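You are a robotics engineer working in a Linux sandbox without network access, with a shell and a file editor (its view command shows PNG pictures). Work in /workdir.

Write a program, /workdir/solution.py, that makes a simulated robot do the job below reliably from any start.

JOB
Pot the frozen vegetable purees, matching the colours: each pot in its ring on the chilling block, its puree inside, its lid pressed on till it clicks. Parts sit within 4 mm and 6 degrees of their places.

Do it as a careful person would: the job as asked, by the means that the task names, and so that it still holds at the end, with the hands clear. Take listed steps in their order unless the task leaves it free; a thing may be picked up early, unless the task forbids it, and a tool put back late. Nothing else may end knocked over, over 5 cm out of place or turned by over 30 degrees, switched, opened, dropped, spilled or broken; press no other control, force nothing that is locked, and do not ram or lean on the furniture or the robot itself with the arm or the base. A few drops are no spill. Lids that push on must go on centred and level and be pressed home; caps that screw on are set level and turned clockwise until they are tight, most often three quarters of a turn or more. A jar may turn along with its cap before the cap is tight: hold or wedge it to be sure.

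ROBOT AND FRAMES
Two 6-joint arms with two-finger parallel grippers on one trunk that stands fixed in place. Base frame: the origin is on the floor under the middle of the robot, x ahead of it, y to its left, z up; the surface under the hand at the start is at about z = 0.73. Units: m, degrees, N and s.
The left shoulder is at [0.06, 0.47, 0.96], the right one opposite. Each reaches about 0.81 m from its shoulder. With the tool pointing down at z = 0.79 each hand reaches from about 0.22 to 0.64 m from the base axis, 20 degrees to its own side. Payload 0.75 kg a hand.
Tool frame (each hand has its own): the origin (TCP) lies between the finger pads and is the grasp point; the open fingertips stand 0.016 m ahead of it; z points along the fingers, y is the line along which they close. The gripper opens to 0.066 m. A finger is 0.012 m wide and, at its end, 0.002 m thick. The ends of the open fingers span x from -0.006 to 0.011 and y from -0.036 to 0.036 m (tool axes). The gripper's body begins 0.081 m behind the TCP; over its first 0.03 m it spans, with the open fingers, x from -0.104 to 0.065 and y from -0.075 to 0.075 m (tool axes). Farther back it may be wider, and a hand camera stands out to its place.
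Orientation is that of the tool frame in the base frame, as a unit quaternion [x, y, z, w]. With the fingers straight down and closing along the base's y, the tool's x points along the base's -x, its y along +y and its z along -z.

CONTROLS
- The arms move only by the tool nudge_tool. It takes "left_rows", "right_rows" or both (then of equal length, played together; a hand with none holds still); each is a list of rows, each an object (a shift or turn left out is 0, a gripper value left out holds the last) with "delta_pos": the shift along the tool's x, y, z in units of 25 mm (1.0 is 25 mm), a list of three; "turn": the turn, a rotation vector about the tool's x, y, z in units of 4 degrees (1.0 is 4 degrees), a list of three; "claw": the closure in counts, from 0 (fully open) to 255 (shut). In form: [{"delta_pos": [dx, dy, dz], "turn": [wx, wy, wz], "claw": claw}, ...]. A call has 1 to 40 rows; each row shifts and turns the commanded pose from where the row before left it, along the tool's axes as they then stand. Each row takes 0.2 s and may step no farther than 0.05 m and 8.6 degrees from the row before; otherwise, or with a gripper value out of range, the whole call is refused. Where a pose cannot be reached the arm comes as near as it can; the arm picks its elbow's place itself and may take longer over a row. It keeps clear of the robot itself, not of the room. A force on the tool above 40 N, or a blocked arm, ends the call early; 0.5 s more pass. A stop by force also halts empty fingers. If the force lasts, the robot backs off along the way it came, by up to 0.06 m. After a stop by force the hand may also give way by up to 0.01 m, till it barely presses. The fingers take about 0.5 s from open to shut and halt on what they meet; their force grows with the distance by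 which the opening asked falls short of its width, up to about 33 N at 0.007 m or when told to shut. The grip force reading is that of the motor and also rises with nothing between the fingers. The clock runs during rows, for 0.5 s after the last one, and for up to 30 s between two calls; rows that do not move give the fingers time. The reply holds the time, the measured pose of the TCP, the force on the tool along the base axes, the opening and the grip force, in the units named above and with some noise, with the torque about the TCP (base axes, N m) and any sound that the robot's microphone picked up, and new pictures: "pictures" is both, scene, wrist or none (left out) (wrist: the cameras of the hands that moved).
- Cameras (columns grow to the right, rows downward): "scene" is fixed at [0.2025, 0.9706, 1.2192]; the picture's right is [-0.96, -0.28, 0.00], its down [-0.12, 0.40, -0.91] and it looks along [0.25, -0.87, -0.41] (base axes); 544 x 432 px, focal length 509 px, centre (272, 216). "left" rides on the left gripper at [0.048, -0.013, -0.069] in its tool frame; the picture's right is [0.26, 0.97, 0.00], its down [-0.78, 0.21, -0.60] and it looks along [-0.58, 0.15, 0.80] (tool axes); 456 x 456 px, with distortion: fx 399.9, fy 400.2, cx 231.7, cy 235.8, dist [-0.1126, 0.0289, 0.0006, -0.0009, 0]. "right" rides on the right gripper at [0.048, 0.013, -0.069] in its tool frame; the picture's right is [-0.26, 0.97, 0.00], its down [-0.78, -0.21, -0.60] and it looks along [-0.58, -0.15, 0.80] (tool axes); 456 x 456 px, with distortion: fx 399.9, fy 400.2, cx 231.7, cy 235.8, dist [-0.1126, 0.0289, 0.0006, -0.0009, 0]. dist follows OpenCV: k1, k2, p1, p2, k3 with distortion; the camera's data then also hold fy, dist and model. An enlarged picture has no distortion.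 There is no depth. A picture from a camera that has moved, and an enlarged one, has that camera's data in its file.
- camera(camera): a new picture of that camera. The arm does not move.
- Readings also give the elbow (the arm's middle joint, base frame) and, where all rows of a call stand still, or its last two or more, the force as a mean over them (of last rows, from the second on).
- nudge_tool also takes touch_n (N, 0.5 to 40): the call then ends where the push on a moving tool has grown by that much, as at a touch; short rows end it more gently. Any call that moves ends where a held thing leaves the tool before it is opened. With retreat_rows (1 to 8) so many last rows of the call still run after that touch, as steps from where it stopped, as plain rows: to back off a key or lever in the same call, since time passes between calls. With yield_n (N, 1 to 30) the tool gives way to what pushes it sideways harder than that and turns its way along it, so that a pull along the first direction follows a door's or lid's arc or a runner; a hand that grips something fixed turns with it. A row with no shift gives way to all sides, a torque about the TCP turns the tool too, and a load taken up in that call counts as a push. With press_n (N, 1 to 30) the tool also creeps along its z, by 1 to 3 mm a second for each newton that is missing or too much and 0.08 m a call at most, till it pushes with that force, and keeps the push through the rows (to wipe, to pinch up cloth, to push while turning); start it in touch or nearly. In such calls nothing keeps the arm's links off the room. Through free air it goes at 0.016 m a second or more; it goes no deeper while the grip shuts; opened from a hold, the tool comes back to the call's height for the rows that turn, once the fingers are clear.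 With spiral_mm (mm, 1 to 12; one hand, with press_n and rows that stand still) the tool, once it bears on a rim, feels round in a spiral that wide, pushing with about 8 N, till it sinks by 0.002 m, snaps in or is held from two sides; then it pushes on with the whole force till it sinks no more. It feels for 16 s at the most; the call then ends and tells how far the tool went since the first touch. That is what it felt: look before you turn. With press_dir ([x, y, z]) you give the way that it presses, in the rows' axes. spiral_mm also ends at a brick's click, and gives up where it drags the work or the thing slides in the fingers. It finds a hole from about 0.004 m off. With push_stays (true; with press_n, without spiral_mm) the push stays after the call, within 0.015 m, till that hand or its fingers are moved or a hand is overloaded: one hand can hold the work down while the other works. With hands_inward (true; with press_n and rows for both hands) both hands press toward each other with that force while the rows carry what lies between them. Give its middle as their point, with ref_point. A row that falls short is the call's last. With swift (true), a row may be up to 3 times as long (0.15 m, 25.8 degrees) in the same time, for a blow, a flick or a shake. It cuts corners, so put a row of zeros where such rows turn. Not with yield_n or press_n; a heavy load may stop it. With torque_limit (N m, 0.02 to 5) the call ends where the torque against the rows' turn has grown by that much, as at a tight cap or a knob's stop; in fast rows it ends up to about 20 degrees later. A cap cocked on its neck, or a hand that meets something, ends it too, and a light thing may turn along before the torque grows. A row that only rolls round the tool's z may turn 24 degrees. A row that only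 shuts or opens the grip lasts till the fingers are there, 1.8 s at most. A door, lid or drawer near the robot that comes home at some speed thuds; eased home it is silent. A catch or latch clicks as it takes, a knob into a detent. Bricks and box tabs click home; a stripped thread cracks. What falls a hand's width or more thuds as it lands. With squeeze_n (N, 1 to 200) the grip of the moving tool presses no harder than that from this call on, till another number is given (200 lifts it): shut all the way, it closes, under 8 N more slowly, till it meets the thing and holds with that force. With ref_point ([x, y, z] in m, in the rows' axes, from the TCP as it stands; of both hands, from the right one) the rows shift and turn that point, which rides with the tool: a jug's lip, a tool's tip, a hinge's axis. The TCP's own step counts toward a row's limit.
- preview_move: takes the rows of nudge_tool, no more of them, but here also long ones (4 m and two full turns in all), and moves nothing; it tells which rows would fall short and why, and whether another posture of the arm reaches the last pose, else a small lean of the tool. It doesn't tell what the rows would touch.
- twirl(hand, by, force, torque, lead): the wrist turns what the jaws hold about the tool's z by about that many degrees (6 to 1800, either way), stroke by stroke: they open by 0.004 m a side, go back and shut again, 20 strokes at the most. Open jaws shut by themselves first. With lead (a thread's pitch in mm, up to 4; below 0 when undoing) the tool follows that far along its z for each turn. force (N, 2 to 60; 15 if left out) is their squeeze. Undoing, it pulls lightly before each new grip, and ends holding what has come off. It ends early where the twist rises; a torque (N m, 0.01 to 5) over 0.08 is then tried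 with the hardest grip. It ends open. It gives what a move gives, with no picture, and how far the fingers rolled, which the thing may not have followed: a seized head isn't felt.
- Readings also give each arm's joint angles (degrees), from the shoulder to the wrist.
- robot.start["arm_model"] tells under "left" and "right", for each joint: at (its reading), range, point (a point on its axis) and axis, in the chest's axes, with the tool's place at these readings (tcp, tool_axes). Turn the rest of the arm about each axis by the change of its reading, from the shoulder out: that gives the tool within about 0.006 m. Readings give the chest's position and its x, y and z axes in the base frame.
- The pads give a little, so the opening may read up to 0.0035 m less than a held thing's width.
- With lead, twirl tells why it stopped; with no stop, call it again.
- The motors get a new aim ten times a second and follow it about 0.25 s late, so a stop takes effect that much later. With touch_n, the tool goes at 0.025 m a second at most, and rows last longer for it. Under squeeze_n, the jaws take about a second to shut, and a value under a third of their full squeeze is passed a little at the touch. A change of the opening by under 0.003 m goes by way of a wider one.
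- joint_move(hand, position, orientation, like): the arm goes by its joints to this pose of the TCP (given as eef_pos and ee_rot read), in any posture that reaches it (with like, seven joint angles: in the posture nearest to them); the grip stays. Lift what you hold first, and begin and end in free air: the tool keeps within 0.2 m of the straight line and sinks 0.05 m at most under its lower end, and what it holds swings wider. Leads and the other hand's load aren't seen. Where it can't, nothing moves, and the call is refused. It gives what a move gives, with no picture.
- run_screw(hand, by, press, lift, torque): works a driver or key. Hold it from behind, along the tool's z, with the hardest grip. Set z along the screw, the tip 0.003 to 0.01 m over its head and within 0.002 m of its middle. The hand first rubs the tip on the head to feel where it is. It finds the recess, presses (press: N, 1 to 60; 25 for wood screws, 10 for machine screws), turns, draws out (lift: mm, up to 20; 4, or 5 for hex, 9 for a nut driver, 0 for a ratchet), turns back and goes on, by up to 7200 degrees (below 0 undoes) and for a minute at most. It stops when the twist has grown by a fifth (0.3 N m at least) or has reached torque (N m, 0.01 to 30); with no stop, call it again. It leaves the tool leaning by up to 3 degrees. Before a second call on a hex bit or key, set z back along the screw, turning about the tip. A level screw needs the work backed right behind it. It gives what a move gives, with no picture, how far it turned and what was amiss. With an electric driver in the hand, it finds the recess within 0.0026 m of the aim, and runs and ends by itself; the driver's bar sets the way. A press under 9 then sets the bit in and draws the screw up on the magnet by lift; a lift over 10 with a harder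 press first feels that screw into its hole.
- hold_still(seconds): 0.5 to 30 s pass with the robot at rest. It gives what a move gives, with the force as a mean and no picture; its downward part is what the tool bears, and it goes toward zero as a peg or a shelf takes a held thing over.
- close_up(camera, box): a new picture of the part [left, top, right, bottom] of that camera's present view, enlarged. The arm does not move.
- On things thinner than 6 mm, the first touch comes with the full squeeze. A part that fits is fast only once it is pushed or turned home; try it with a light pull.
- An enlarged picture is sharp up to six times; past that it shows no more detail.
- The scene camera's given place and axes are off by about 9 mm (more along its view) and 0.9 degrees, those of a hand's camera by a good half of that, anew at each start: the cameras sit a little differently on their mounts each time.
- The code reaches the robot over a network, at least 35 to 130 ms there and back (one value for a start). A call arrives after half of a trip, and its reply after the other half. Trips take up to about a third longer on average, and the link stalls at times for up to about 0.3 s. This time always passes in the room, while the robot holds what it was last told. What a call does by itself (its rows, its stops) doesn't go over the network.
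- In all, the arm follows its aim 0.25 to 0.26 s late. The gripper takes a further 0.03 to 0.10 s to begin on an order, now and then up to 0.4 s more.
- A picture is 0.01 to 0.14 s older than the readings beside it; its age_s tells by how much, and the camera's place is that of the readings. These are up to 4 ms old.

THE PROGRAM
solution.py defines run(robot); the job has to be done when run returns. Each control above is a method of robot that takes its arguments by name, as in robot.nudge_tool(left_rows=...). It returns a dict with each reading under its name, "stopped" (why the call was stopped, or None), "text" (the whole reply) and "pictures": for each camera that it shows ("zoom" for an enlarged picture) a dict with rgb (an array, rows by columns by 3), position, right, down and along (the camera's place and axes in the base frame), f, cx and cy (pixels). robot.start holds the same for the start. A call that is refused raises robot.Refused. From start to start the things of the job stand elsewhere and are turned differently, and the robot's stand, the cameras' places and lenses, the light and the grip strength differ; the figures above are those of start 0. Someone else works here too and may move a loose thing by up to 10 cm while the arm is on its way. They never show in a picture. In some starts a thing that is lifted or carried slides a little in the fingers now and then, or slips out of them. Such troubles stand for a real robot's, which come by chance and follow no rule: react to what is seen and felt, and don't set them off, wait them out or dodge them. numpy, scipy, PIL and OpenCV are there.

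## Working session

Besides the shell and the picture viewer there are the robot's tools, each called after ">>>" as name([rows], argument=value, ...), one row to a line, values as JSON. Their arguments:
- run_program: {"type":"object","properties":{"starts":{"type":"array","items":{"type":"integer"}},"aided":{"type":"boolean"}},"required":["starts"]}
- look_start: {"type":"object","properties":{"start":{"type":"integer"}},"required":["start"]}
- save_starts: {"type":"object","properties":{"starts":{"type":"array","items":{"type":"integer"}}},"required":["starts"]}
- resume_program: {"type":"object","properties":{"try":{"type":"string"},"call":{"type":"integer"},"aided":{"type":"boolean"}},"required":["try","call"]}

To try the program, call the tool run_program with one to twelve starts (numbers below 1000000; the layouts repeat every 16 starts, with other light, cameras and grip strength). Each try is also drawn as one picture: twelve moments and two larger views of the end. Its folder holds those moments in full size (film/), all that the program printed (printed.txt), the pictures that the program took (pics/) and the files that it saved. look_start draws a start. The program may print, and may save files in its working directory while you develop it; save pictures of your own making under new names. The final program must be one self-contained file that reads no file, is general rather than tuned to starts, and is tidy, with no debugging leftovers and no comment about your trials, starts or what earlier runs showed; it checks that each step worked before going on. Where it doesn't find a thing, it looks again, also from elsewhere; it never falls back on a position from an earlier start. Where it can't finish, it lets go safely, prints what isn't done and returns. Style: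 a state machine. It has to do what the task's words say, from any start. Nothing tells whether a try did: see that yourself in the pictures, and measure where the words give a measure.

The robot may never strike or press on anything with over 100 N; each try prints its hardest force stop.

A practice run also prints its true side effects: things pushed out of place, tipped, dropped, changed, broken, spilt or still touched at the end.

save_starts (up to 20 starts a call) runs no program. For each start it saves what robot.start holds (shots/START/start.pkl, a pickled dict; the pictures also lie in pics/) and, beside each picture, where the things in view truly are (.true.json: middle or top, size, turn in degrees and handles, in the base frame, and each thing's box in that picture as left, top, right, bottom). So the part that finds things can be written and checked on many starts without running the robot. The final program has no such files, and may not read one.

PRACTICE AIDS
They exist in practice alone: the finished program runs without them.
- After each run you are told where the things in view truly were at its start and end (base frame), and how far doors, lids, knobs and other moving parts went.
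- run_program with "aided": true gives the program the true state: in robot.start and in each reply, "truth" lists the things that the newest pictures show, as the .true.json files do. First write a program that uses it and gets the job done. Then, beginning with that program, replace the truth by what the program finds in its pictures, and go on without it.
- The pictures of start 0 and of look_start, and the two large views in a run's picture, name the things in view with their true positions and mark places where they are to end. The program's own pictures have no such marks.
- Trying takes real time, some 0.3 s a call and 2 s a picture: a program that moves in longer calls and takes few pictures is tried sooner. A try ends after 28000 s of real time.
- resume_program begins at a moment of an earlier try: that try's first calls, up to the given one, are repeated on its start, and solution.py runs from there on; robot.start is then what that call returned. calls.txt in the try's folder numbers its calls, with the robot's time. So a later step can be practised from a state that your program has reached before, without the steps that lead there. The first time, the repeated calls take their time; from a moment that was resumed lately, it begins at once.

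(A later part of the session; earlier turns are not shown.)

```bash
cd /workdir; cat src/g_job.py
```

```text
# ---------------------------------------------------------------- the job

class State(Enum):
    SURVEY = auto()
    CHOOSE = auto()
    SEARCH = auto()
    APPROACH = auto()
    GRASP = auto()
    CARRY = auto()
    AIM = auto()
    INSERT = auto()
    HOOK = auto()
    PRESS = auto()
    SET_ASIDE = auto()
    VERIFY = auto()
    RECOVER = auto()
    FIND_BLOCK = auto()
    INSPECT = auto()
    DONE = auto()


class OutOfReach(Trouble):
    """No hand can get to where it is wanted."""


# Places of the hand for looking over the table: distance from the shoulder and outward bearing in degrees.
SURVEY_STATIONS = ((0.34, 12), (0.58, 7), (0.62, -3), (0.62, -18), (0.62, -38), (0.62, -62), (0.34, -20))
SEARCH_PLACES = [np.array([x, y, BOARD_Z]) for x in (0.27, 0.43, 0.59, 0.74) for y in np.arange(-0.54, 0.55, 0.18)
                 if card_distance(np.array([x, y, TABLE_Z])) > 0]
CARRY_Z = 0.812    # of a carried part's underside
PUREE_DROP_Z = 0.771  # of a puree's underside when it is let go, with the fingertips well over the pot's rim
LOOK_Z = 0.96      # of the camera for a close look
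MOST_SETBACKS = 12  # for any one part
SNAGS_PER_HOLD = 2  # after more, the part is set aside and grasped anew


class Job:
    """The state machine. Each state's method does one step, checks it, and returns the next state."""

    def __init__(self, robot):
        self.robot = robot
        self.calibration = Calibration()
        self.bench = Bench(self.calibration)
        self.hands = [Hand(robot, side, self.calibration) for side in SHOULDERS]
        self.hand = None    # the one at work; the other is parked
        self.shape, self.colour = None, None  # of the part in work
        self.move = None
        self.origin = None  # the part in work as it stood
        self.held = None    # the same in tool axes, while the hand holds it
        self.snags = 0      # setbacks since it was taken
        self.clicked = set()  # names of lids
        self.block_misses = 0
        self.setbacks = Counter()
        self.blocked = {}    # name: how many parts were seated when no hand could take it
        self.shunned = defaultdict(list)  # name: poses of the hand at which something went wrong

    @property
    def name(self):
        return name_of(self.shape, self.colour) if self.shape else "survey"

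    def run(self):
        state = State.SURVEY
        while state is not State.DONE and sum(self.setbacks.values()) < 8 * MOST_SETBACKS:
            try:
                state = getattr(self, state.name.lower())()
            except (Trouble, self.robot.Refused) as trouble:
                print(f"{self.name}, {state.name.lower()}: {trouble}")
                self.setbacks[self.name] += 1
                state = State.RECOVER
        self.finish()

    # ---- helpers

    @property
    def seat(self):
        """The part in work as deep in its seat as the hand takes it."""
        return self.bench.goal(self.shape, self.colour, PUREE_DROP_Z if self.shape is PUREE else self.shape.seat_z)

    @property
    def hold(self):
        """The hold that the hand is posed by: a lid is dipped, and a part is set aside as it hangs."""
        if not self.move.to_seat:
            return replace(self.held, axis=self.move.hold.axis)
        return self.held.turned(about_y(-LID_DIP) @ self.held.axis) if self.shape is LID else self.held

    def planner(self):
        return Planner(self.bench, (self.name, name_of(POT, self.colour)), self.shunned[self.name])

    @staticmethod
    def station(hand, distance, azimuth, z=1.06):
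        angle = azimuth * DEG * hand.outward
        position = SHOULDERS[hand.side] * [1, 1, 0] + [distance * np.cos(angle), distance * np.sin(angle), z]
        return position, leaning(angle + 20 * DEG * hand.outward, 34 * DEG)

    def use(self, hand):
        """Parks the other hand, if that one was at work."""
        if self.hand not in (None, hand):
            self.hand.travel(self.station(self.hand, *SURVEY_STATIONS[0]))
        self.hand = hand

    def take_handiest(self, option, hands):
        """Sets the hand to work whose option, a cost and a pose, is best; returns that pose."""
        cost, pose, hand = min(((*option(hand), hand) for hand in hands), key=lambda o: o[0] + 3 * (o[2] is not self.hand))
        if cost == np.inf:
            raise OutOfReach("no hand can get there")
        self.use(hand)
        return pose

    def look(self):
        """A view in which what the hand holds counts as being in the way."""
        view = self.hand.look()
        return view.without([self.held.moved(view.pose).body(0.002)]) if self.held else view

    def observe(self, target, eye_z=LOOK_Z, hands=None, near=None, unlike=()):
        """Takes the handiest camera over a place and returns its view."""
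        planner, laden = Planner(self.bench, shunned=[*self.shunned[self.name], *unlike]), self.held is not None
        pose = self.take_handiest(lambda hand: planner.viewpoint(hand, target, eye_z, near, laden),
                                  [self.hand] if laden else hands or self.hands)
        self.hand.travel(pose, None if laden else FULL_OPENING)
        return self.look()

    def check_block(self, view, *hidden):
        found = self.bench.track_block(view.without(part.body(0.002) for part in hidden))
        view.set_pose(self.calibration.true_pose(view.side, view.reading))
        self.block_misses = 0 if found else self.block_misses + 1
        if not found:
            raise Trouble("the block is not where it was")

    def check_hold(self):
        """Measures how the part sits in the fingers; returns the view."""
        if not self.hand.grips(self.shape):
            raise Trouble("the part has left the fingers")
        view = self.hand.look()
        margin = None if self.shape is PUREE else 8  # a held puree does not show how it leans
        expected = self.held.moved(view.pose)
        sighting = find_part(view, expected, 0.003, margin, least=0.6) or find_part(view, expected, 0.015, margin, least=0.45)
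        if sighting is None:
            raise Trouble("the part does not show between the fingers")
        hold = sighting.part.relative_to(view.pose)
        note("  hold", (hold.middle - self.held.middle) * 1000, angle_between(hold.axis, self.held.axis) / DEG, sighting.quality)
        self.held = hold
        return view

    def take_aim(self):
        """Measures the hold and, over the block, the block's place, in one picture."""
        view = self.check_hold()
        if self.move.to_seat:
            self.check_block(view, self.held.moved(view.pose))

    def pose_over_goal(self, foot_z, beyond=0.0):
        """The hand's pose that has the held part over its goal, or so far beyond it, with its underside at this height."""
        goal = self.bench.goal(self.shape, self.colour, foot_z) if self.move.to_seat else self.move.goal
        rise = 0.0 if self.move.to_seat else foot_z - goal.foot[2]
        position, tool = hand_pose(self.hold, goal, self.move.heading)
        return position + about_z(self.move.heading) @ [beyond, 0, rise], tool

    def lower_to(self, foot_z, beyond=0.0, **limits):
        """Lowers the held part over its goal; returns how far above that height it stays."""
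        short = self.hand.lower(self.pose_over_goal(foot_z, beyond), self.held.foot, **limits)
        note("lower", self.hand.miss(self.pose_over_goal(foot_z, beyond), self.held.foot) @ about_z(self.move.heading) * 1000, self.hand.reply[f"{self.hand.side}_force"])
        return short

    def let_go(self):
        """Lowers what the hand holds until it rests on something, and opens the fingers."""
        hand = self.hand
        lowest = raised(hand.pose, TABLE_Z - self.held.moved(hand.pose).foot[2])
        for gap in np.r_[hand.miss(lowest)[2] - 0.01:0:-0.01, 0]:
            if hand.lower(raised(lowest, gap)) > 0.005:
                break
        self.release()

    def release(self):
        self.bench.last_seen[self.name], self.held = self.held.moved(self.hand.pose).middle, None
        self.hand.set_fingers(FULL_OPENING)
        self.hand.glide(raised(self.hand.pose, 0.06))

    # ---- states

    def survey(self):
        """Looks over the table with each hand, finding its camera's mount, the block and the parts."""
        again = self.setbacks["survey"]
        self.calibration.forget()
        for hand in self.hands:
            hand.jump(self.station(hand, *SURVEY_STATIONS[0]))
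        self.hand, shots = None, []
        for hand in self.hands:
            self.use(hand)
            pictures = []
            for distance, azimuth in SURVEY_STATIONS:
                hand.travel(self.station(hand, distance - 0.02 * again, azimuth - 5 * again), FULL_OPENING)
                pictures.append(hand.picture())
            hand.mount, support = locate_camera([hand.view(picture) for picture in pictures], hand.given_mount)
            if support < 0.7:
                raise Trouble("the fingers do not show clearly")
            if not any([self.bench.find_block(hand.view(picture), not self.calibration.block.any()) for picture in pictures]):
                raise Trouble("the block does not show")
            for eye_z, turn in ((1.04, 15), (0.97, 70), (0.92, 25)):
                middle = on_block(self.calibration.block, np.zeros(3))
                near = inverse(hand.side, (middle, leaning(bearing(hand.side, middle) + turn * DEG * hand.outward, 0.7)))
                hand.travel(Planner(self.bench).viewpoint(hand, middle, eye_z, near)[1])
                pictures.append(hand.picture())
                if not self.bench.find_block(hand.view(pictures[-1]), anew=False):
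                    self.check_block(hand.view(pictures[-1]))
            shots += [(hand, picture) for picture in pictures]
        views = [hand.view(picture) for hand, picture in shots]
        self.bench.read_rings(views)
        self.bench.update(views)
        note("survey", self.calibration.block, len(self.bench.loose))
        return State.CHOOSE

    def choose(self):
        """Picks the next part in the card's order: the pots, then the purees, then the lids."""
        for (stage, self.shape), self.colour in product(enumerate(SHAPES), COLOURS):
            ready = stage == 0 or name_of(SHAPES[stage - 1], self.colour) in self.bench.seated
            waits = self.blocked.get(self.name) == len(self.bench.seated) or self.setbacks[self.name] >= MOST_SETBACKS
            if ready and not waits and self.name not in self.bench.seated:
                return State.APPROACH if self.name in self.bench.loose else State.SEARCH
        return State.INSPECT

    def search(self):
        """Looks for a missing part, first from two sides where it was last seen, then all over the table."""
        last = self.bench.last_seen.get(self.name)
        height = 1.05 - 0.03 * (self.setbacks[self.name] % 3)
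        looks = [] if last is None else [(np.r_[last[:2], BOARD_Z], eye_z) for eye_z in (height, LOOK_Z)]
        places = list(SEARCH_PLACES)
        while places:
            anchor = self.hand.pose[0] if not looks else looks[-1][0] if last is None else (looks[-1][0] + 2 * last) / 3
            looks.append((places.pop(int(np.argmin([flat_distance(place, anchor) for place in places]))), height))
        taken = []
        for place, eye_z in looks:
            with suppress(OutOfReach):
                if self.name in self.bench.update([self.observe(place, eye_z, unlike=taken[-1:])]):
                    return State.CHOOSE
                taken.append(self.hand.pose)
        self.setbacks[self.name] += MOST_SETBACKS // 2
        raise Trouble("it is nowhere to be seen")

    def approach(self):
        """Looks closely at the part and its neighbours, and plans its move by what shows."""
        part = self.bench.loose[self.name]
        idea = self.planner().sketch(self.hands, part, self.seat)
        if idea.cost < np.inf:
            view = self.observe(part.face, hands=[idea.hand], near=idea.hand.joints_for(hand_pose(idea.hold, part, idea.heading)))
        else:
            view = self.observe(part.face)
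        if self.name not in self.bench.update([view]) and not self.bench.refind(view, part, 0.015):
            del self.bench.loose[self.name]
            raise Trouble("it is not where it was")
        self.origin, planner = self.bench.loose[self.name], self.planner()
        self.move = planner.plan(self.hand, self.hands, self.origin, self.seat)
        if self.move.cost < np.inf:
            note("plan", self.name, self.origin.middle, (self.origin.middle - part.middle) * 1000, "tilt", self.origin.tilt / DEG, self.hand.side, self.move.cost,
                 "lean", angle_between(self.move.hold.axis, -UP) / DEG, self.move.heading / DEG, self.move.to_seat or self.move.goal.middle)
            return State.GRASP
        if planner.sketch([hand for hand in self.hands if hand is not self.hand], self.origin, self.seat).cost < np.inf:
            raise Trouble("this hand cannot take it")
        self.blocked[self.name] = len(self.bench.seated)
        note("!!! blocked", self.name, self.origin.middle, self.origin.axis)
        return State.CHOOSE

    def grasp(self):
        """Finds the part once more from just above, takes it and lifts it."""
        hand, move, shape = self.hand, self.move, self.shape
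        hand.travel(raised(hand_pose(move.hold, self.origin, move.heading), 0.06, self.origin.axis))
        sighting = find_part(hand.look(), self.origin, 0.012)
        if sighting is None:
            raise Trouble("it does not show under the hand")
        note("  hover", (sighting.part.middle - self.origin.middle) * 1000, sighting.quality)
        self.origin = sighting.part
        pose = hand_pose(move.hold, self.origin, move.heading)
        hand.line_up(raised(pose, shape.height - shape.grip_height + 0.008, self.origin.axis), 0.002)
        if hand.lower(pose) > 0.004:
            raise Trouble("the fingers met something on the way down")
        note("  down", hand.miss(pose) * 1000, hand.joints / DEG)
        hold = self.origin.relative_to(hand.pose)
        hand.set_fingers(0.0)
        if not hand.grips(shape):
            raise Trouble("the fingers did not close on it")
        self.held, self.snags = replace(hold, middle=hold.middle * [1, 0, 1], axis=unit(hold.axis * [1, 0, 1])), 0
        del self.bench.loose[self.name]
        hand.glide(raised(pose, max(CARRY_Z - self.origin.foot[2], 0.03)))
        self.check_hold()
        return State.CARRY

    def carry(self):
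        """Takes the part over its goal; after a snag, by way of a fresh look at its seat."""
        if self.move.to_seat:
            if self.snags:
                self.look_at_seat(self.shape)
            self.move.goal = self.seat
        cost, self.move.heading = self.planner().best_heading(self.hand, self.hold, self.move.goal)
        if cost == np.inf:
            self.snags = max(self.snags, SNAGS_PER_HOLD)
            raise Trouble("it cannot be set down as it is held")
        self.hand.travel(self.pose_over_goal(CARRY_Z))
        return State.AIM

    def aim(self):
        """Lines the part up just over its goal, by fresh pictures."""
        to_seat = self.move.to_seat
        entry_z = self.shape.entry_z if to_seat else self.move.goal.foot[2]
        beyond = -LID_SHORT if to_seat and self.shape is LID else 0.0
        self.calibration.loosen_block(0.0006)
        self.take_aim()
        self.hand.glide(self.pose_over_goal(entry_z + 0.012, beyond))
        self.take_aim()
        self.hand.line_up(self.pose_over_goal(entry_z + 0.004, beyond), 0.0012 if to_seat else 0.003, self.held.foot)
        note("lined", self.hand.miss(self.pose_over_goal(entry_z + 0.004, beyond), self.held.foot) * 1000, self.hand.joints / DEG)
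        return State.SET_ASIDE if not to_seat else State.HOOK if self.shape is LID else State.INSERT

    def insert(self):
        """Lowers a pot into its ring, or a puree into its pot's mouth, and lets go."""
        shape = self.shape
        release_z = shape.seat_z
        if shape is PUREE:
            grip_height = (FINGER_CORNER - self.held.foot) @ self.held.axis
            release_z = PUREE_DROP_Z + np.clip(shape.grip_height - grip_height, -0.002, 0.006)
        if self.lower_to(shape.entry_z - 0.007) > 0.0045 or self.lower_to(release_z) > 0.0045:
            raise Trouble("it does not go down all the way")
        self.release()
        return State.VERIFY

    def hook(self):
        """Hooks a lid's low edge over the rim, slips it on, draws the pot to the middle of its ring, and lets go."""
        hand, clicks = self.hand, self.hand.clicks
        self.calibration.loosen_block(0.001)
        self.lower_to(RIM_Z - 0.004, -LID_SHORT, tries=2)
        if self.lower_to(RIM_Z - 0.008, 0.0007, tries=6, step=0.006) > 0.004:
            raise Trouble("it does not slip over the rim")
        self.check_hold()
        self.bench.centre_pot(self.colour)
        for _ in range(5):
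            miss = hand.miss(self.pose_over_goal(RIM_Z), self.held.foot) * [1, 1, 0]
            note("  centre", miss * 1000)
            if np.linalg.norm(miss) < 0.0008:
                break
            hand.inch(miss)
        hand.ease_off()
        if hand.clicks > clicks:
            self.clicked.add(self.name)
        self.release()
        return State.VERIFY

    def press(self):
        """Presses a lid that sits level on its pot with the shut fingertips, until it clicks."""
        planner = self.planner()
        pose = self.take_handiest(lambda hand: planner.pressing(hand, self.origin), self.hands)
        hand, clicks = self.hand, self.hand.clicks
        hand.travel(raised(pose, 0.03), opening=0.0)
        hand.line_up(raised(pose, 0.005), 0.002)
        hand.lower(raised(pose, -0.001), tries=2)
        self.calibration.loosen_block(0.002)
        for force in (17, 27):
            note("  touch", hand.miss(pose) * 1000)
            hand.push(force)
            note("pushed", hand.clicks - clicks, hand.miss(pose) * 1000, hand.reply[f"{hand.side}_force"], hand.joints / DEG)
            if hand.clicks > clicks:
                self.clicked.add(self.name)
                hand.glide(raised(hand.pose, 0.06))
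                return State.VERIFY
        raise Trouble("it did not click")

    def set_aside(self):
        if self.lower_to(self.move.goal.foot[2]) > 0.015:
            raise Trouble("it does not go down all the way")
        self.bench.note(self.move.goal)
        self.release()
        return State.CHOOSE

    def look_at_seat(self, shape):
        """Looks at a seat, and measures the block and any open pot there."""
        seat = self.bench.goal(shape, self.colour, shape.seat_z)
        view = self.observe(seat.top)
        self.check_block(view, seat)
        if self.held and shape is not POT and not self.bench.measure_pot(view, self.colour):
            raise Trouble("its pot does not show")
        return view

    def verify(self):
        """Checks by a slanting look, or by two, that the part sits where it belongs."""
        for _ in range(2):
            view = self.look_at_seat(self.shape)
            self.origin = self.bench.confirm(view, self.shape, self.colour)
            if self.origin is None:
                self.shunned[self.name].append(self.hand.pose)
            elif self.shape is LID and self.name not in self.clicked:
                return State.PRESS
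            else:
                self.bench.seat(self.origin)
                return State.CHOOSE
        self.bench.refind(view, self.bench.goal(self.shape, self.colour, self.shape.entry_z - 0.005), 0.03)
        raise Trouble("it does not sit in its place")

    def recover(self):
        """Gets the hand out of the work and decides how to go on."""
        if self.shape is None:
            return State.SURVEY if self.setbacks["survey"] < 5 else State.DONE
        hand, self.snags = self.hand, self.snags + 1
        self.shunned[self.name].append(hand.pose)
        if self.held is not None and not hand.grips(self.shape):
            self.held, self.bench.last_seen[self.name] = None, hand.pose[0]
        if self.held is not None and self.snags > 2 * SNAGS_PER_HOLD + 1:
            self.let_go()
        hand.glide(raised(hand.pose, max(0.86 - hand.pose[0][2], 0.01)), opening=None if self.held else FULL_OPENING)
        hand.jump(raised(hand.pose, 0.01))
        if self.block_misses > 1:
            return State.FIND_BLOCK
        if self.held is None:
            return State.CHOOSE
        if self.snags > SNAGS_PER_HOLD:
            self.move.to_seat = False
            self.move.goal = self.planner().spot_for(hand, self.hold, self.hands, self.seat) or self.origin
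        return State.CARRY

    def find_block(self):
        """Looks for the block from high above, first where it stood and then around that place."""
        middle = on_block(self.calibration.block, np.zeros(3))
        for place in middle + np.vstack([np.zeros(3), circle(0.07, count=5)]):
            with suppress(OutOfReach):
                if self.bench.find_block(self.observe(place, 1.08), anew=True, least=0.4):
                    self.block_misses = 0
                    return State.CARRY if self.held else State.CHOOSE
        raise Trouble("the block does not show")

    def inspect(self):
        """Looks once more at each lid, and strikes off any that three looks do not show in its place."""
        self.shape, view = LID, None
        for self.colour in COLOURS:
            looks = 0
            while self.name in self.bench.seated and not (view and self.bench.confirm(view, LID, self.colour)):
                if looks == 3:
                    del self.bench.seated[self.name]
                    self.setbacks[self.name] = MOST_SETBACKS
                    break
                view, looks = self.look_at_seat(LID), looks + 1
                self.shunned[self.name].append(self.hand.pose)
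        return State.DONE

    def finish(self):
        """Lets go of anything held, parks the hand and tells what is not done."""
        with suppress(Trouble, self.robot.Refused):
            if self.held:
                self.let_go()
        with suppress(Trouble, self.robot.Refused):
            self.use(None)
        undone = [name_of(shape, colour) for shape, colour in product(SHAPES, COLOURS)
                  if name_of(shape, colour) not in self.bench.seated]
        print("Not done: " + ", ".join(undone) if undone else "All six pots are filled and their lids have clicked.")


def run(robot):
    Job(robot).run()
```

```bash
cd /workdir; cat src/a_base.py src/b_view.py
```

```text
"""Pots six frozen purees: each pot in its ring, its puree inside, its lid pressed on.

The hands work leaning outward with their cameras on top, so that each camera looks down between
its fingers. Every part is found and measured as a solid of revolution fitted to picture edges.
A part that no single arm can both fetch and deliver is set down between the arms and taken anew.
Units are metres and radians; poses are (position, rotation matrix) pairs in the base frame.
"""
from collections import Counter, defaultdict
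from contextlib import suppress
from copy import copy
from dataclasses import dataclass, field, replace
from enum import Enum, auto
from functools import cache
from itertools import product

import cv2
import numpy as np
from scipy.optimize import linear_sum_assignment
from scipy.spatial.transform import Rotation

DEG = np.pi / 180
UP = np.array([0.0, 0.0, 1.0])

# ---------------------------------------------------------------- the work

TABLE_Z = 0.730
BOARD_Z = 0.739
BOARDS = [(np.array([0.533, y]), np.array([0.142, 0.140])) for y in (0.305, -0.305)]  # middle and half size
WALL_Y = -0.632
CARD_FOOT_X, CARD_HALF_WIDTH, CARD_LEAN = 0.683, 0.215, 27 * DEG
BLOCK_Z = 0.750
BLOCK_HALF = np.array([0.125, 0.085])
RING_CENTRES = np.array([[x, y, 0.0] for y in (0.0421, -0.0421) for x in (0.0823, 0.0, -0.0823)])
RING_OUTER, RING_INNER = 0.0345, 0.0276
COLOURS = ("red", "green", "orange", "purple", "white", "yellow")  # in the instruction card's order
HUES = {"red": 0.0, "orange": 23.0, "yellow": 47.0, "green": 100.0, "purple": 288.0}


@dataclass(frozen=True)
class Shape:
    """A solid of revolution; heights on it count from its underside."""
    name: str
    radius: float
    height: float
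    profile: tuple      # (radius, height) of the circles whose hull it is, from the bottom up
    marks: tuple        # (radius, height) of the circles that show on its top
    cavity: tuple       # its radius and the heights of its mouth and its floor, if there is one
    grip_height: float  # where the lowest corner of the fingertips goes
    entry_z: float      # z of its underside where it enters its seat,
    seat_z: float       # and where it then rests


POT = Shape("pot", 0.0255, 0.044, ((0.0235, 0.0), (0.0255, 0.003), (0.0255, 0.0425), (0.0245, 0.044)),
            marks=(), cavity=(0.02235, 0.044, 0.003), grip_height=0.028, entry_z=0.750, seat_z=0.736)
PUREE = Shape("puree", 0.0195, 0.031, ((0.018, 0.0), (0.0195, 0.004), (0.0195, 0.0265), (0.0181, 0.031)),
              marks=((0.0181, 0.031),), cavity=(), grip_height=0.016, entry_z=0.780, seat_z=0.739)
LID = Shape("lid", 0.0287, 0.0155, ((0.0287, 0.0), (0.0287, 0.013), (0.027, 0.0155)),
            marks=((0.0194, 0.0155), (0.0210, 0.0155)), cavity=(0.0258, 0.0, 0.012),
            grip_height=0.003, entry_z=0.783, seat_z=0.769)
SHAPES = (POT, PUREE, LID)
FILLED_POT = replace(POT, marks=((0.02235, 0.044),), cavity=())
RIM_Z = POT.seat_z + POT.height
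LID_DIP, LID_SHORT = 8 * DEG, 0.004  # a lid comes down with its near edge low and short of the pot, to hook it on

# ---------------------------------------------------------------- the robot

SHOULDERS = {"left": np.array([0.06, 0.47, 0.96]), "right": np.array([0.06, -0.47, 0.96])}
UPPER_ARM, FOREARM, HAND_LENGTH, ELBOW_BEND = 0.3059, 0.300, 0.1998, 11.31 * DEG
FULL_OPENING = 0.066
# The edge of one finger as its camera sees it, in tool axes, with y counted from the pad.
FINGER_EDGE = np.array([[0.0144, 0.0171, -0.0189], [0.0075, 0.0016, 0.016], [0.0075, 0.0, 0.016],
                        [-0.0025, 0.0, 0.016], [-0.0185, 0.0044, -0.0289]])
FINGER_ROOT = np.array([[x, y, -0.050] for x in (0.028, -0.027) for y in (0.007, 0.028)])
FINGER_CORNER = np.array([-0.0025, 0.0, 0.016])
# Points on the open hand, in tool axes, each with the room it needs around it.
HAND_HULL = np.array([[x, side * y, z, room] for side in (1, -1) for xs, ys, z, room in (
    ((-0.005, 0.008), (0.035,), 0.016, 0.001),              # fingertips
    ((-0.012, 0.012), (0.036, 0.044), -0.006, 0.003),       # fingers
    ((-0.019, 0.015), (0.038, 0.051), -0.028, 0.003),
    ((-0.028, 0.028), (0.040, 0.061), -0.050, 0.005),
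    ((-0.024, 0.033), (0.015, 0.045, 0.076), -0.075, 0.008),  # rail
    ((-0.104, -0.08, -0.055), (0.007, 0.022), -0.097, 0.010),  # housing
    ((-0.114,), (0.007, 0.022), -0.122, 0.010),
    ((0.066,), (0.022,), -0.075, 0.010),                    # camera
    ((-0.045, 0.045), (0.035,), -0.200, 0.010),             # wrist
) for x in xs for y in ys])
PLATFORM_X, PLATFORM_Z = 0.19, 0.85


# ---------------------------------------------------------------- geometry

def unit(v):
    return v / np.linalg.norm(v, axis=-1, keepdims=True)


def rotation(vector):
    return cv2.Rodrigues(np.array(vector, float))[0]


def rotation_vector(matrix):
    return Rotation.from_matrix(matrix).as_rotvec()


def about_y(a):
    c, s = np.cos(a), np.sin(a)
    return np.array([[c, 0, s], [0, 1, 0], [-s, 0, c]])


def about_z(a):
    c, s = np.cos(a), np.sin(a)
    return np.array([[c, -s, 0], [s, c, 0], [0, 0, 1]])


def cross(a, b):
    return np.array([a[1] * b[2] - a[2] * b[1], a[2] * b[0] - a[0] * b[2], a[0] * b[1] - a[1] * b[0]])


def angle_between(a, b):
    return np.arctan2(np.linalg.norm(cross(a, b)), np.dot(a, b))


def swing(a, b):
    """The shortest rotation that takes direction a to direction b."""
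    normal = cross(a, b) + [1e-12, 0, 0]
    return rotation(unit(normal) * angle_between(a, b))


def circle(radius, height=0.0, count=72):
    a = np.linspace(0, 2 * np.pi, count, endpoint=False)
    return np.column_stack([radius * np.cos(a), radius * np.sin(a), np.full(count, height)])


def flat_distance(a, b):
    return float(np.hypot(a[0] - b[0], a[1] - b[1]))


def raised(pose, rise, direction=UP):
    return pose[0] + rise * direction, pose[1]


def leaning(heading, lean):
    """Tool axes for fingers that point down and, by `lean`, toward `heading`, with the camera on top."""
    return about_z(heading) @ about_y(-lean) @ np.diag([1.0, -1.0, -1.0])


def box_distance(points, middle, half):
    """How far points lie outside a level rectangle; below zero inside it."""
    beyond = np.abs(points[..., :2] - middle) - half
    return np.linalg.norm(np.maximum(beyond, 0), axis=-1) + np.minimum(beyond.max(axis=-1), 0)


def ground_under(place):
    return BOARD_Z if min(box_distance(place, *board) for board in BOARDS) < 0 else TABLE_Z


def card_distance(points):
    """How far points lie in front of the instruction card, or beside it."""
    ahead = CARD_FOOT_X + (points[..., 2] - TABLE_Z) * np.tan(CARD_LEAN) - points[..., 0]
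    return np.maximum(ahead * np.cos(CARD_LEAN), np.abs(points[..., 1]) - CARD_HALF_WIDTH)


def wall_distance(points):
    return points[..., 1] - WALL_Y


def hull_at(pose):
    return HAND_HULL[:, :3] @ pose[1].T + pose[0]


# ---------------------------------------------------------------- kinematics

def bearing(side, point):
    offset = point - SHOULDERS[side]
    return np.arctan2(offset[1], offset[0])


def chain(side, q):
    """The six joint axes, a point on each, and the tool's pose, at joint angles q."""
    waist = about_z(q[0])
    shoulder = SHOULDERS[side]
    elbow = shoulder + waist @ about_y(q[1] + ELBOW_BEND) @ UP * UPPER_ARM
    forearm = waist @ about_y(q[1] + q[2])
    wrist = elbow + forearm[:, 2] * FOREARM
    rolled = forearm @ about_z(q[3])
    tool = rolled @ about_y(q[4]) @ about_z(q[5])
    axes = np.array([UP, waist[:, 1], waist[:, 1], forearm[:, 2], rolled[:, 1], tool[:, 2]])
    return axes, np.array([shoulder, shoulder, elbow, wrist, wrist, wrist]), (wrist + HAND_LENGTH * tool[:, 2], tool)


def forward(side, q):
    return chain(side, q)[2]


def jacobian(side, q):
    axes, points, (tcp, _) = chain(side, q)
    return np.vstack([np.cross(axes, tcp - points).T, axes.T])


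def arm_angles(out, up):
    """Shoulder and elbow angles that put the wrist so far out from and above the shoulder."""
    bend = np.arccos(np.clip((out ** 2 + up ** 2 - UPPER_ARM ** 2 - FOREARM ** 2) / (2 * UPPER_ARM * FOREARM), -1, 1))
    rise = np.arctan2(out, up) - np.arctan2(FOREARM * np.sin(bend), UPPER_ARM + FOREARM * np.cos(bend))
    return rise - ELBOW_BEND, bend + ELBOW_BEND


def inverse(side, pose):
    """Joint angles for a pose; beyond reach, the arm is stretched toward it."""
    position, tool = pose
    wrist = position - HAND_LENGTH * tool[:, 2] - SHOULDERS[side]
    waist = np.arctan2(wrist[1], wrist[0])
    shoulder, elbow = arm_angles(np.hypot(wrist[0], wrist[1]), wrist[2])
    m = (about_z(waist) @ about_y(shoulder + elbow)).T @ tool
    return np.array([waist, shoulder, elbow, np.arctan2(m[1, 2], m[0, 2]),
                     np.arccos(np.clip(m[2, 2], -1, 1)), np.arctan2(m[2, 1], -m[2, 0])])


class Calibration:
    """Running estimate of where the block stands and of how both arms' readings differ from the truth.

    Each arm's error is linear in joint offsets, joint sag, and offsets of its hand and its base.
    """
    TERMS = 22
    UNMODELLED = np.diag(np.r_[[0.0004] * 3, [0.15 * DEG] * 3, [1e-6] * 3] ** 2)

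    def __init__(self):
        self.forget()

    def forget(self):
        self.state = np.zeros(2 * self.TERMS + 3)
        self.spread = np.eye(len(self.state))

    @property
    def block(self):
        return self.state[-3:]

    def release_block(self, guess):
        """Forgets the block's place and starts again from a rough (x, y, yaw)."""
        self.state[-3:] = guess
        self.spread[-3:], self.spread[:, -3:] = 0, 0
        self.spread[-3:, -3:] = np.diag([0.03 ** 2, 0.03 ** 2, (10 * DEG) ** 2])

    def loosen_block(self, shift):
        """Allows for the block having been nudged by about this much."""
        self.spread[-3:, -3:] += np.diag([shift, shift, shift / 0.17]) ** 2

    def sensitivity(self, side, reading):
        """The map from the state to the hand's shift, the hand's turn and the block's place."""
        position, tool = reading
        joints = jacobian(side, inverse(side, reading))
        eye, zero = np.eye(3), np.zeros((3, 3))
        terms = np.hstack([joints * [0.012, 0.012, 0.012, 0.035, 0.035, 0.035], (joints * joints[2])[:, 1:5] * 0.02,
                           np.vstack([tool * 0.002, zero]), np.vstack([zero, tool * 0.015]),
                           np.vstack([eye * 0.003, zero]),
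                           np.vstack([np.cross(eye, position - SHOULDERS[side]).T, eye]) * 0.006])
        matrix = np.zeros((9, len(self.state)))
        first = 0 if side == "left" else self.TERMS
        matrix[:6, first:first + self.TERMS] = terms
        matrix[6:, -3:] = eye
        return matrix

    def expect(self, side, reading):
        matrix = self.sensitivity(side, reading)
        return matrix @ self.state, matrix @ self.spread @ matrix.T + self.UNMODELLED

    def absorb(self, side, reading, fitted, fitted_spread):
        """Takes in a picture's fit that began from `expect`."""
        expected, spread = self.expect(side, reading)
        gain = np.linalg.solve(spread, self.sensitivity(side, reading) @ self.spread).T
        self.state = self.state + gain @ (fitted - expected)
        self.spread = self.spread - gain @ (spread - fitted_spread) @ gain.T

    def true_pose(self, side, reading):
        error = self.sensitivity(side, reading) @ self.state
        return reading[0] + error[:3], rotation(error[3:6]) @ reading[1]

    def reading_for(self, side, pose, rounds=3):
        reading = pose
        for _ in range(rounds):
            error = self.sensitivity(side, reading) @ self.state
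            reading = pose[0] - error[:3], rotation(-error[3:6]) @ pose[1]
        return reading


# ---------------------------------------------------------------- pictures

class Lens:
    """Turns one camera's pictures into pinhole pictures."""
    MARGIN = 20

    def __init__(self, picture):
        height, width = picture["rgb"].shape[:2]
        given = np.array([[picture["f"], 0, picture["cx"]], [0, picture.get("fy", picture["f"]), picture["cy"]], [0, 0, 1]])
        self.matrix = given + [[0, 0, self.MARGIN], [0, 0, self.MARGIN], [0, 0, 0]]
        size = (width + 2 * self.MARGIN, height + 2 * self.MARGIN)
        distortion = np.array(picture.get("dist", np.zeros(5)), float)
        self.maps = cv2.initUndistortRectifyMap(given, distortion, None, self.matrix, size, cv2.CV_32FC1)
        u, v = self.maps
        self.valid = ((u > 2) & (u < width - 3) & (v > 2) & (v < height - 3)).astype(np.uint8)

    def straighten(self, rgb):
        return cv2.remap(np.asarray(rgb, np.float32), *self.maps, cv2.INTER_LINEAR, borderMode=cv2.BORDER_REPLICATE)

    def pixels(self, points):
        """Pixels of points given in camera axes."""
        depth = np.maximum(points[..., 2:], 0.002)
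        return points[..., :2] / depth * np.diag(self.matrix)[:2] + self.matrix[:2, 2]


def sample(image, pixels, interpolation=cv2.INTER_LINEAR):
    grid = np.asarray(pixels, np.float32)
    if grid.ndim == 2:
        return sample(image, grid[:, None], interpolation)[:, 0]
    return cv2.remap(image, grid, None, interpolation, borderMode=cv2.BORDER_CONSTANT)


def opponent(rgb):
    """Brightness and two colour differences, the latter stressed since shadows hardly change them."""
    return cv2.transform(rgb, np.array([[0.33, 0.34, 0.33], [1.0, -1.0, 0.0], [0.5, 0.5, -1.0]], np.float32))


def finger_points(points, opening):
    """Points of one finger, for both fingers."""
    shifted = points + [0, opening / 2, 0]
    return shifted, shifted * [1, -1, 1]


class View:
    """A hand camera's picture, where it was taken from, and which of its pixels nothing hides."""

    def __init__(self, rgb, lens, mount, side, reading, pose, opening):
        self.lens, self.mount, self.side, self.reading, self.opening = lens, mount, side, reading, opening
        self.rgb = cv2.GaussianBlur(lens.straighten(rgb), (0, 0), 0.7)
        self.channels = opponent(self.rgb)
        self.set_pose(pose)
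        self.clear = lens.valid.copy()
        for finger in finger_points(np.vstack([FINGER_EDGE, FINGER_ROOT]), opening):
            self.hide(finger @ pose[1].T + pose[0])
        steps = np.linalg.norm(self.channels[::3, 1:] - self.channels[::3, :-1], axis=2)
        self.grain = max(float(np.median(steps[self.clear[::3, 1:] > 0])), 0.5)

    def set_pose(self, pose):
        self.pose = pose
        self.eye, self.axes = pose[0] + pose[1] @ self.mount[0], pose[1] @ self.mount[1]

    def pixels(self, points):
        return self.lens.pixels((points - self.eye) @ self.axes)

    def hide(self, points, margin=3):
        """Marks the convex body with these corners as being in the way."""
        ahead = points[(points - self.eye) @ self.axes[:, 2] > 0.002]
        if len(ahead) >= 3:
            hull = cv2.convexHull(np.clip(self.pixels(ahead), -2e4, 2e4).round().astype(np.int32))
            cv2.fillConvexPoly(self.clear, hull, 0)
            cv2.polylines(self.clear, [hull], True, 0, 2 * margin)

    def without(self, bodies):
        """A copy in which these convex bodies are hidden as well."""
        other = copy(self)
        other.clear = self.clear.copy()
        for points in bodies:
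            other.hide(points)
        return other

    def shows(self, pixels):
        return sample(self.clear, pixels, cv2.INTER_NEAREST) > 0

    def colours(self, points):
        pixels = self.pixels(points)
        return sample(self.rgb, pixels)[self.shows(pixels)]

    def edges(self, pixels, normals, reach):
        """Offset along each normal of the clearest edge within `reach` pixels, and its strength in grains."""
        offsets = np.arange(-reach - 1.0, reach + 1.01, 0.5)
        along = normals[:, ::-1] * [1, -1]
        line = pixels[:, None] + offsets[None, :, None] * normals[:, None]
        profile = sum(sample(self.channels, line + shift * along[:, None]) for shift in (-1.5, 0, 1.5)) / 3
        slope = np.linalg.norm(profile[:, 2:] - profile[:, :-2], axis=2)
        inner = slope[:, 1:-1]
        peaks = (inner >= slope[:, :-2]) & (inner > slope[:, 2:]) & self.shows(line[:, 2:-2])
        best = np.argmax(peaks * inner / (1 + (offsets[2:-2] / reach) ** 2), axis=1)
        rows = np.arange(len(best))
        before, top, after = slope[rows, best], slope[rows, best + 1], slope[rows, best + 2]
        found = offsets[best + 2] + 0.25 * (before - after) / np.minimum(before - 2 * top + after, -1e-6)
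        return np.clip(found, -reach, reach), peaks[rows, best] * top / self.grain


CHANCE = 0.35  # how much an arbitrary point seems to lie on an edge


@dataclass
class Fit:
    values: np.ndarray
    spread: np.ndarray
    support: dict   # per curve: the share of its visible points that lie on an edge
    seen: dict      # per curve: the share of its points that are visible
    evidence: float  # how many more points lie on clear edges than chance would have it


def fit_edges(views, curves, placement, prior, spread, reaches, start=None):
    """Adjusts parameters until a body's curves lie on picture edges.

    `placement(view, values)` gives the body's (rotation, shift) into camera axes, and
    `curves(view, rotation, shift)` its visible curves by name, each as (points, tangents) in body axes.
    """
    values = np.array(prior if start is None else start, float)
    stiffness = np.linalg.inv(spread)
    steps = np.eye(len(values)) * 1e-5
    information, support, seen, evidence = stiffness, {}, {}, 0.0

    def pixels_at(view, trial, points):
        turn, shift = placement(view, trial)
        return view.lens.pixels(points @ turn.T + shift)

    for reach in reaches:
        rows, gaps, weights, tally = [], [], [], {}
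        for view in views:
            named = curves(view, *placement(view, values))
            names = np.concatenate([[name] * len(points) for name, (points, _) in named.items()])
            points, tangents = (np.vstack(part) for part in zip(*named.values()))
            pixels = pixels_at(view, values, points)
            visible = view.shows(pixels)
            on_edge = np.zeros(len(points), bool)
            if visible.any():
                points, tangents, pixels = points[visible], tangents[visible], pixels[visible]
                normals = unit(pixels_at(view, values, points + 1e-5 * tangents) - pixels + 1e-12)[:, ::-1] * [1, -1]
                gap, strength = view.edges(pixels, normals, reach)
                rows.append(np.column_stack([((pixels_at(view, values + step, points) - pixels) * normals).sum(1) / 1e-5
                                             for step in steps]))
                gaps.append(gap)
                weights.append(strength ** 2 / (strength ** 2 + 4.0))
                on_edge[visible] = (strength > 1.5) & (np.abs(gap) < reach / 2)
            for name in named:
                mine = names == name
                tally[name] = tally.get(name, 0) + np.array([mine.sum(), visible[mine].sum(), on_edge[mine].sum()])
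        support = {name: hits / max(shown, 1) for name, (_, shown, hits) in tally.items()}
        seen = {name: shown / max(total, 1) for name, (total, shown, _) in tally.items()}
        if not rows:
            break
        slope, gap, weight = np.vstack(rows), np.concatenate(gaps), np.concatenate(weights)
        evidence = float(np.sum(weight / (1 + (2 * gap / reach) ** 4) - CHANCE))
        change = np.zeros(len(values))
        for width in (0.5, 0.3, 0.2):
            trust = weight / (1 + ((gap - slope @ change) / max(width * reach, 0.5)) ** 2)
            information = stiffness + slope.T @ (slope * trust[:, None])
            change = np.linalg.solve(information, slope.T @ (trust * gap) + stiffness @ (prior - values))
        values = values + change
    return Fit(values, np.linalg.inv(information), support, seen, evidence)


def polyline(corners, spacing):
    """Points and tangents along straight pieces, sparing the corners."""
    points, tangents = [], []
    for a, b in zip(corners[:-1], corners[1:]):
        count = int(np.linalg.norm(b - a) / spacing)
        points.append(a + np.outer((np.arange(count) + 0.5) / max(count, 1), b - a))
        tangents.append(np.tile(unit(b - a), (count, 1)))
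    return np.vstack(points), np.vstack(tangents)


@cache
def round_curve(radius, height, spacing=0.002):
    points = circle(radius, height, round(2 * np.pi * radius / spacing))
    return points, np.cross(UP, points) / radius


def locate_camera(views, given):
    """The camera's true mount, from the outline of the fingers in pictures taken at one opening."""
    fingers = [polyline(edge, 0.0012) for edge in finger_points(FINGER_EDGE, views[0].opening)]
    points, tangents = (np.vstack(part) for part in zip(*fingers))
    lens = views[0].lens
    bare = [copy(view) for view in views]
    for view in bare:
        view.clear = lens.valid
    pixels = lens.pixels((points - given[0]) @ given[1])
    outward = unit(lens.pixels((points + 1e-5 * tangents - given[0]) @ given[1]) - pixels)[:, ::-1] * [1, -1]
    outward[len(points) // 2:] *= -1
    outward *= -np.sign(outward[len(points) // 2 - 1, 0])
    light = cv2.GaussianBlur(np.log(np.mean([view.rgb.max(2) for view in views], axis=0) + 15), (0, 0), 2)
    across, deep = np.arange(-0.016, 0.0161, 0.001), np.arange(-0.030, 0.0301, 0.002)
    best = (-np.inf, None)
    for depth in deep:
        shifts = np.array(list(product(across, across, [depth])))
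        trial = lens.pixels(((points - given[0]) @ given[1])[None] - shifts[:, None])
        outside, inside = trial + 4 * outward, trial - 4 * outward
        shown = sample(lens.valid, outside, cv2.INTER_NEAREST) * sample(lens.valid, inside, cv2.INTER_NEAREST)
        score = (np.clip(sample(light, outside) - sample(light, inside), -0.6, 0.6) * shown).sum(1)
        if score.max() > best[0]:
            best = score.max(), given[1] @ shifts[score.argmax()]

    def placement(_, values):
        axes = rotation(values[3:]) @ given[1]
        return axes.T, -axes.T @ (given[0] + values[:3])

    fit = fit_edges(bare, lambda *_: {"fingers": (points, tangents)}, placement, np.zeros(6),
                    np.diag([0.01 ** 2] * 3 + [(0.3 * DEG) ** 2] * 3), (8, 5, 3, 2, 2), np.r_[best[1], 0, 0, 0])
    return (given[0] + fit.values[:3], rotation(fit.values[3:]) @ given[1]), fit.support["fingers"]
```

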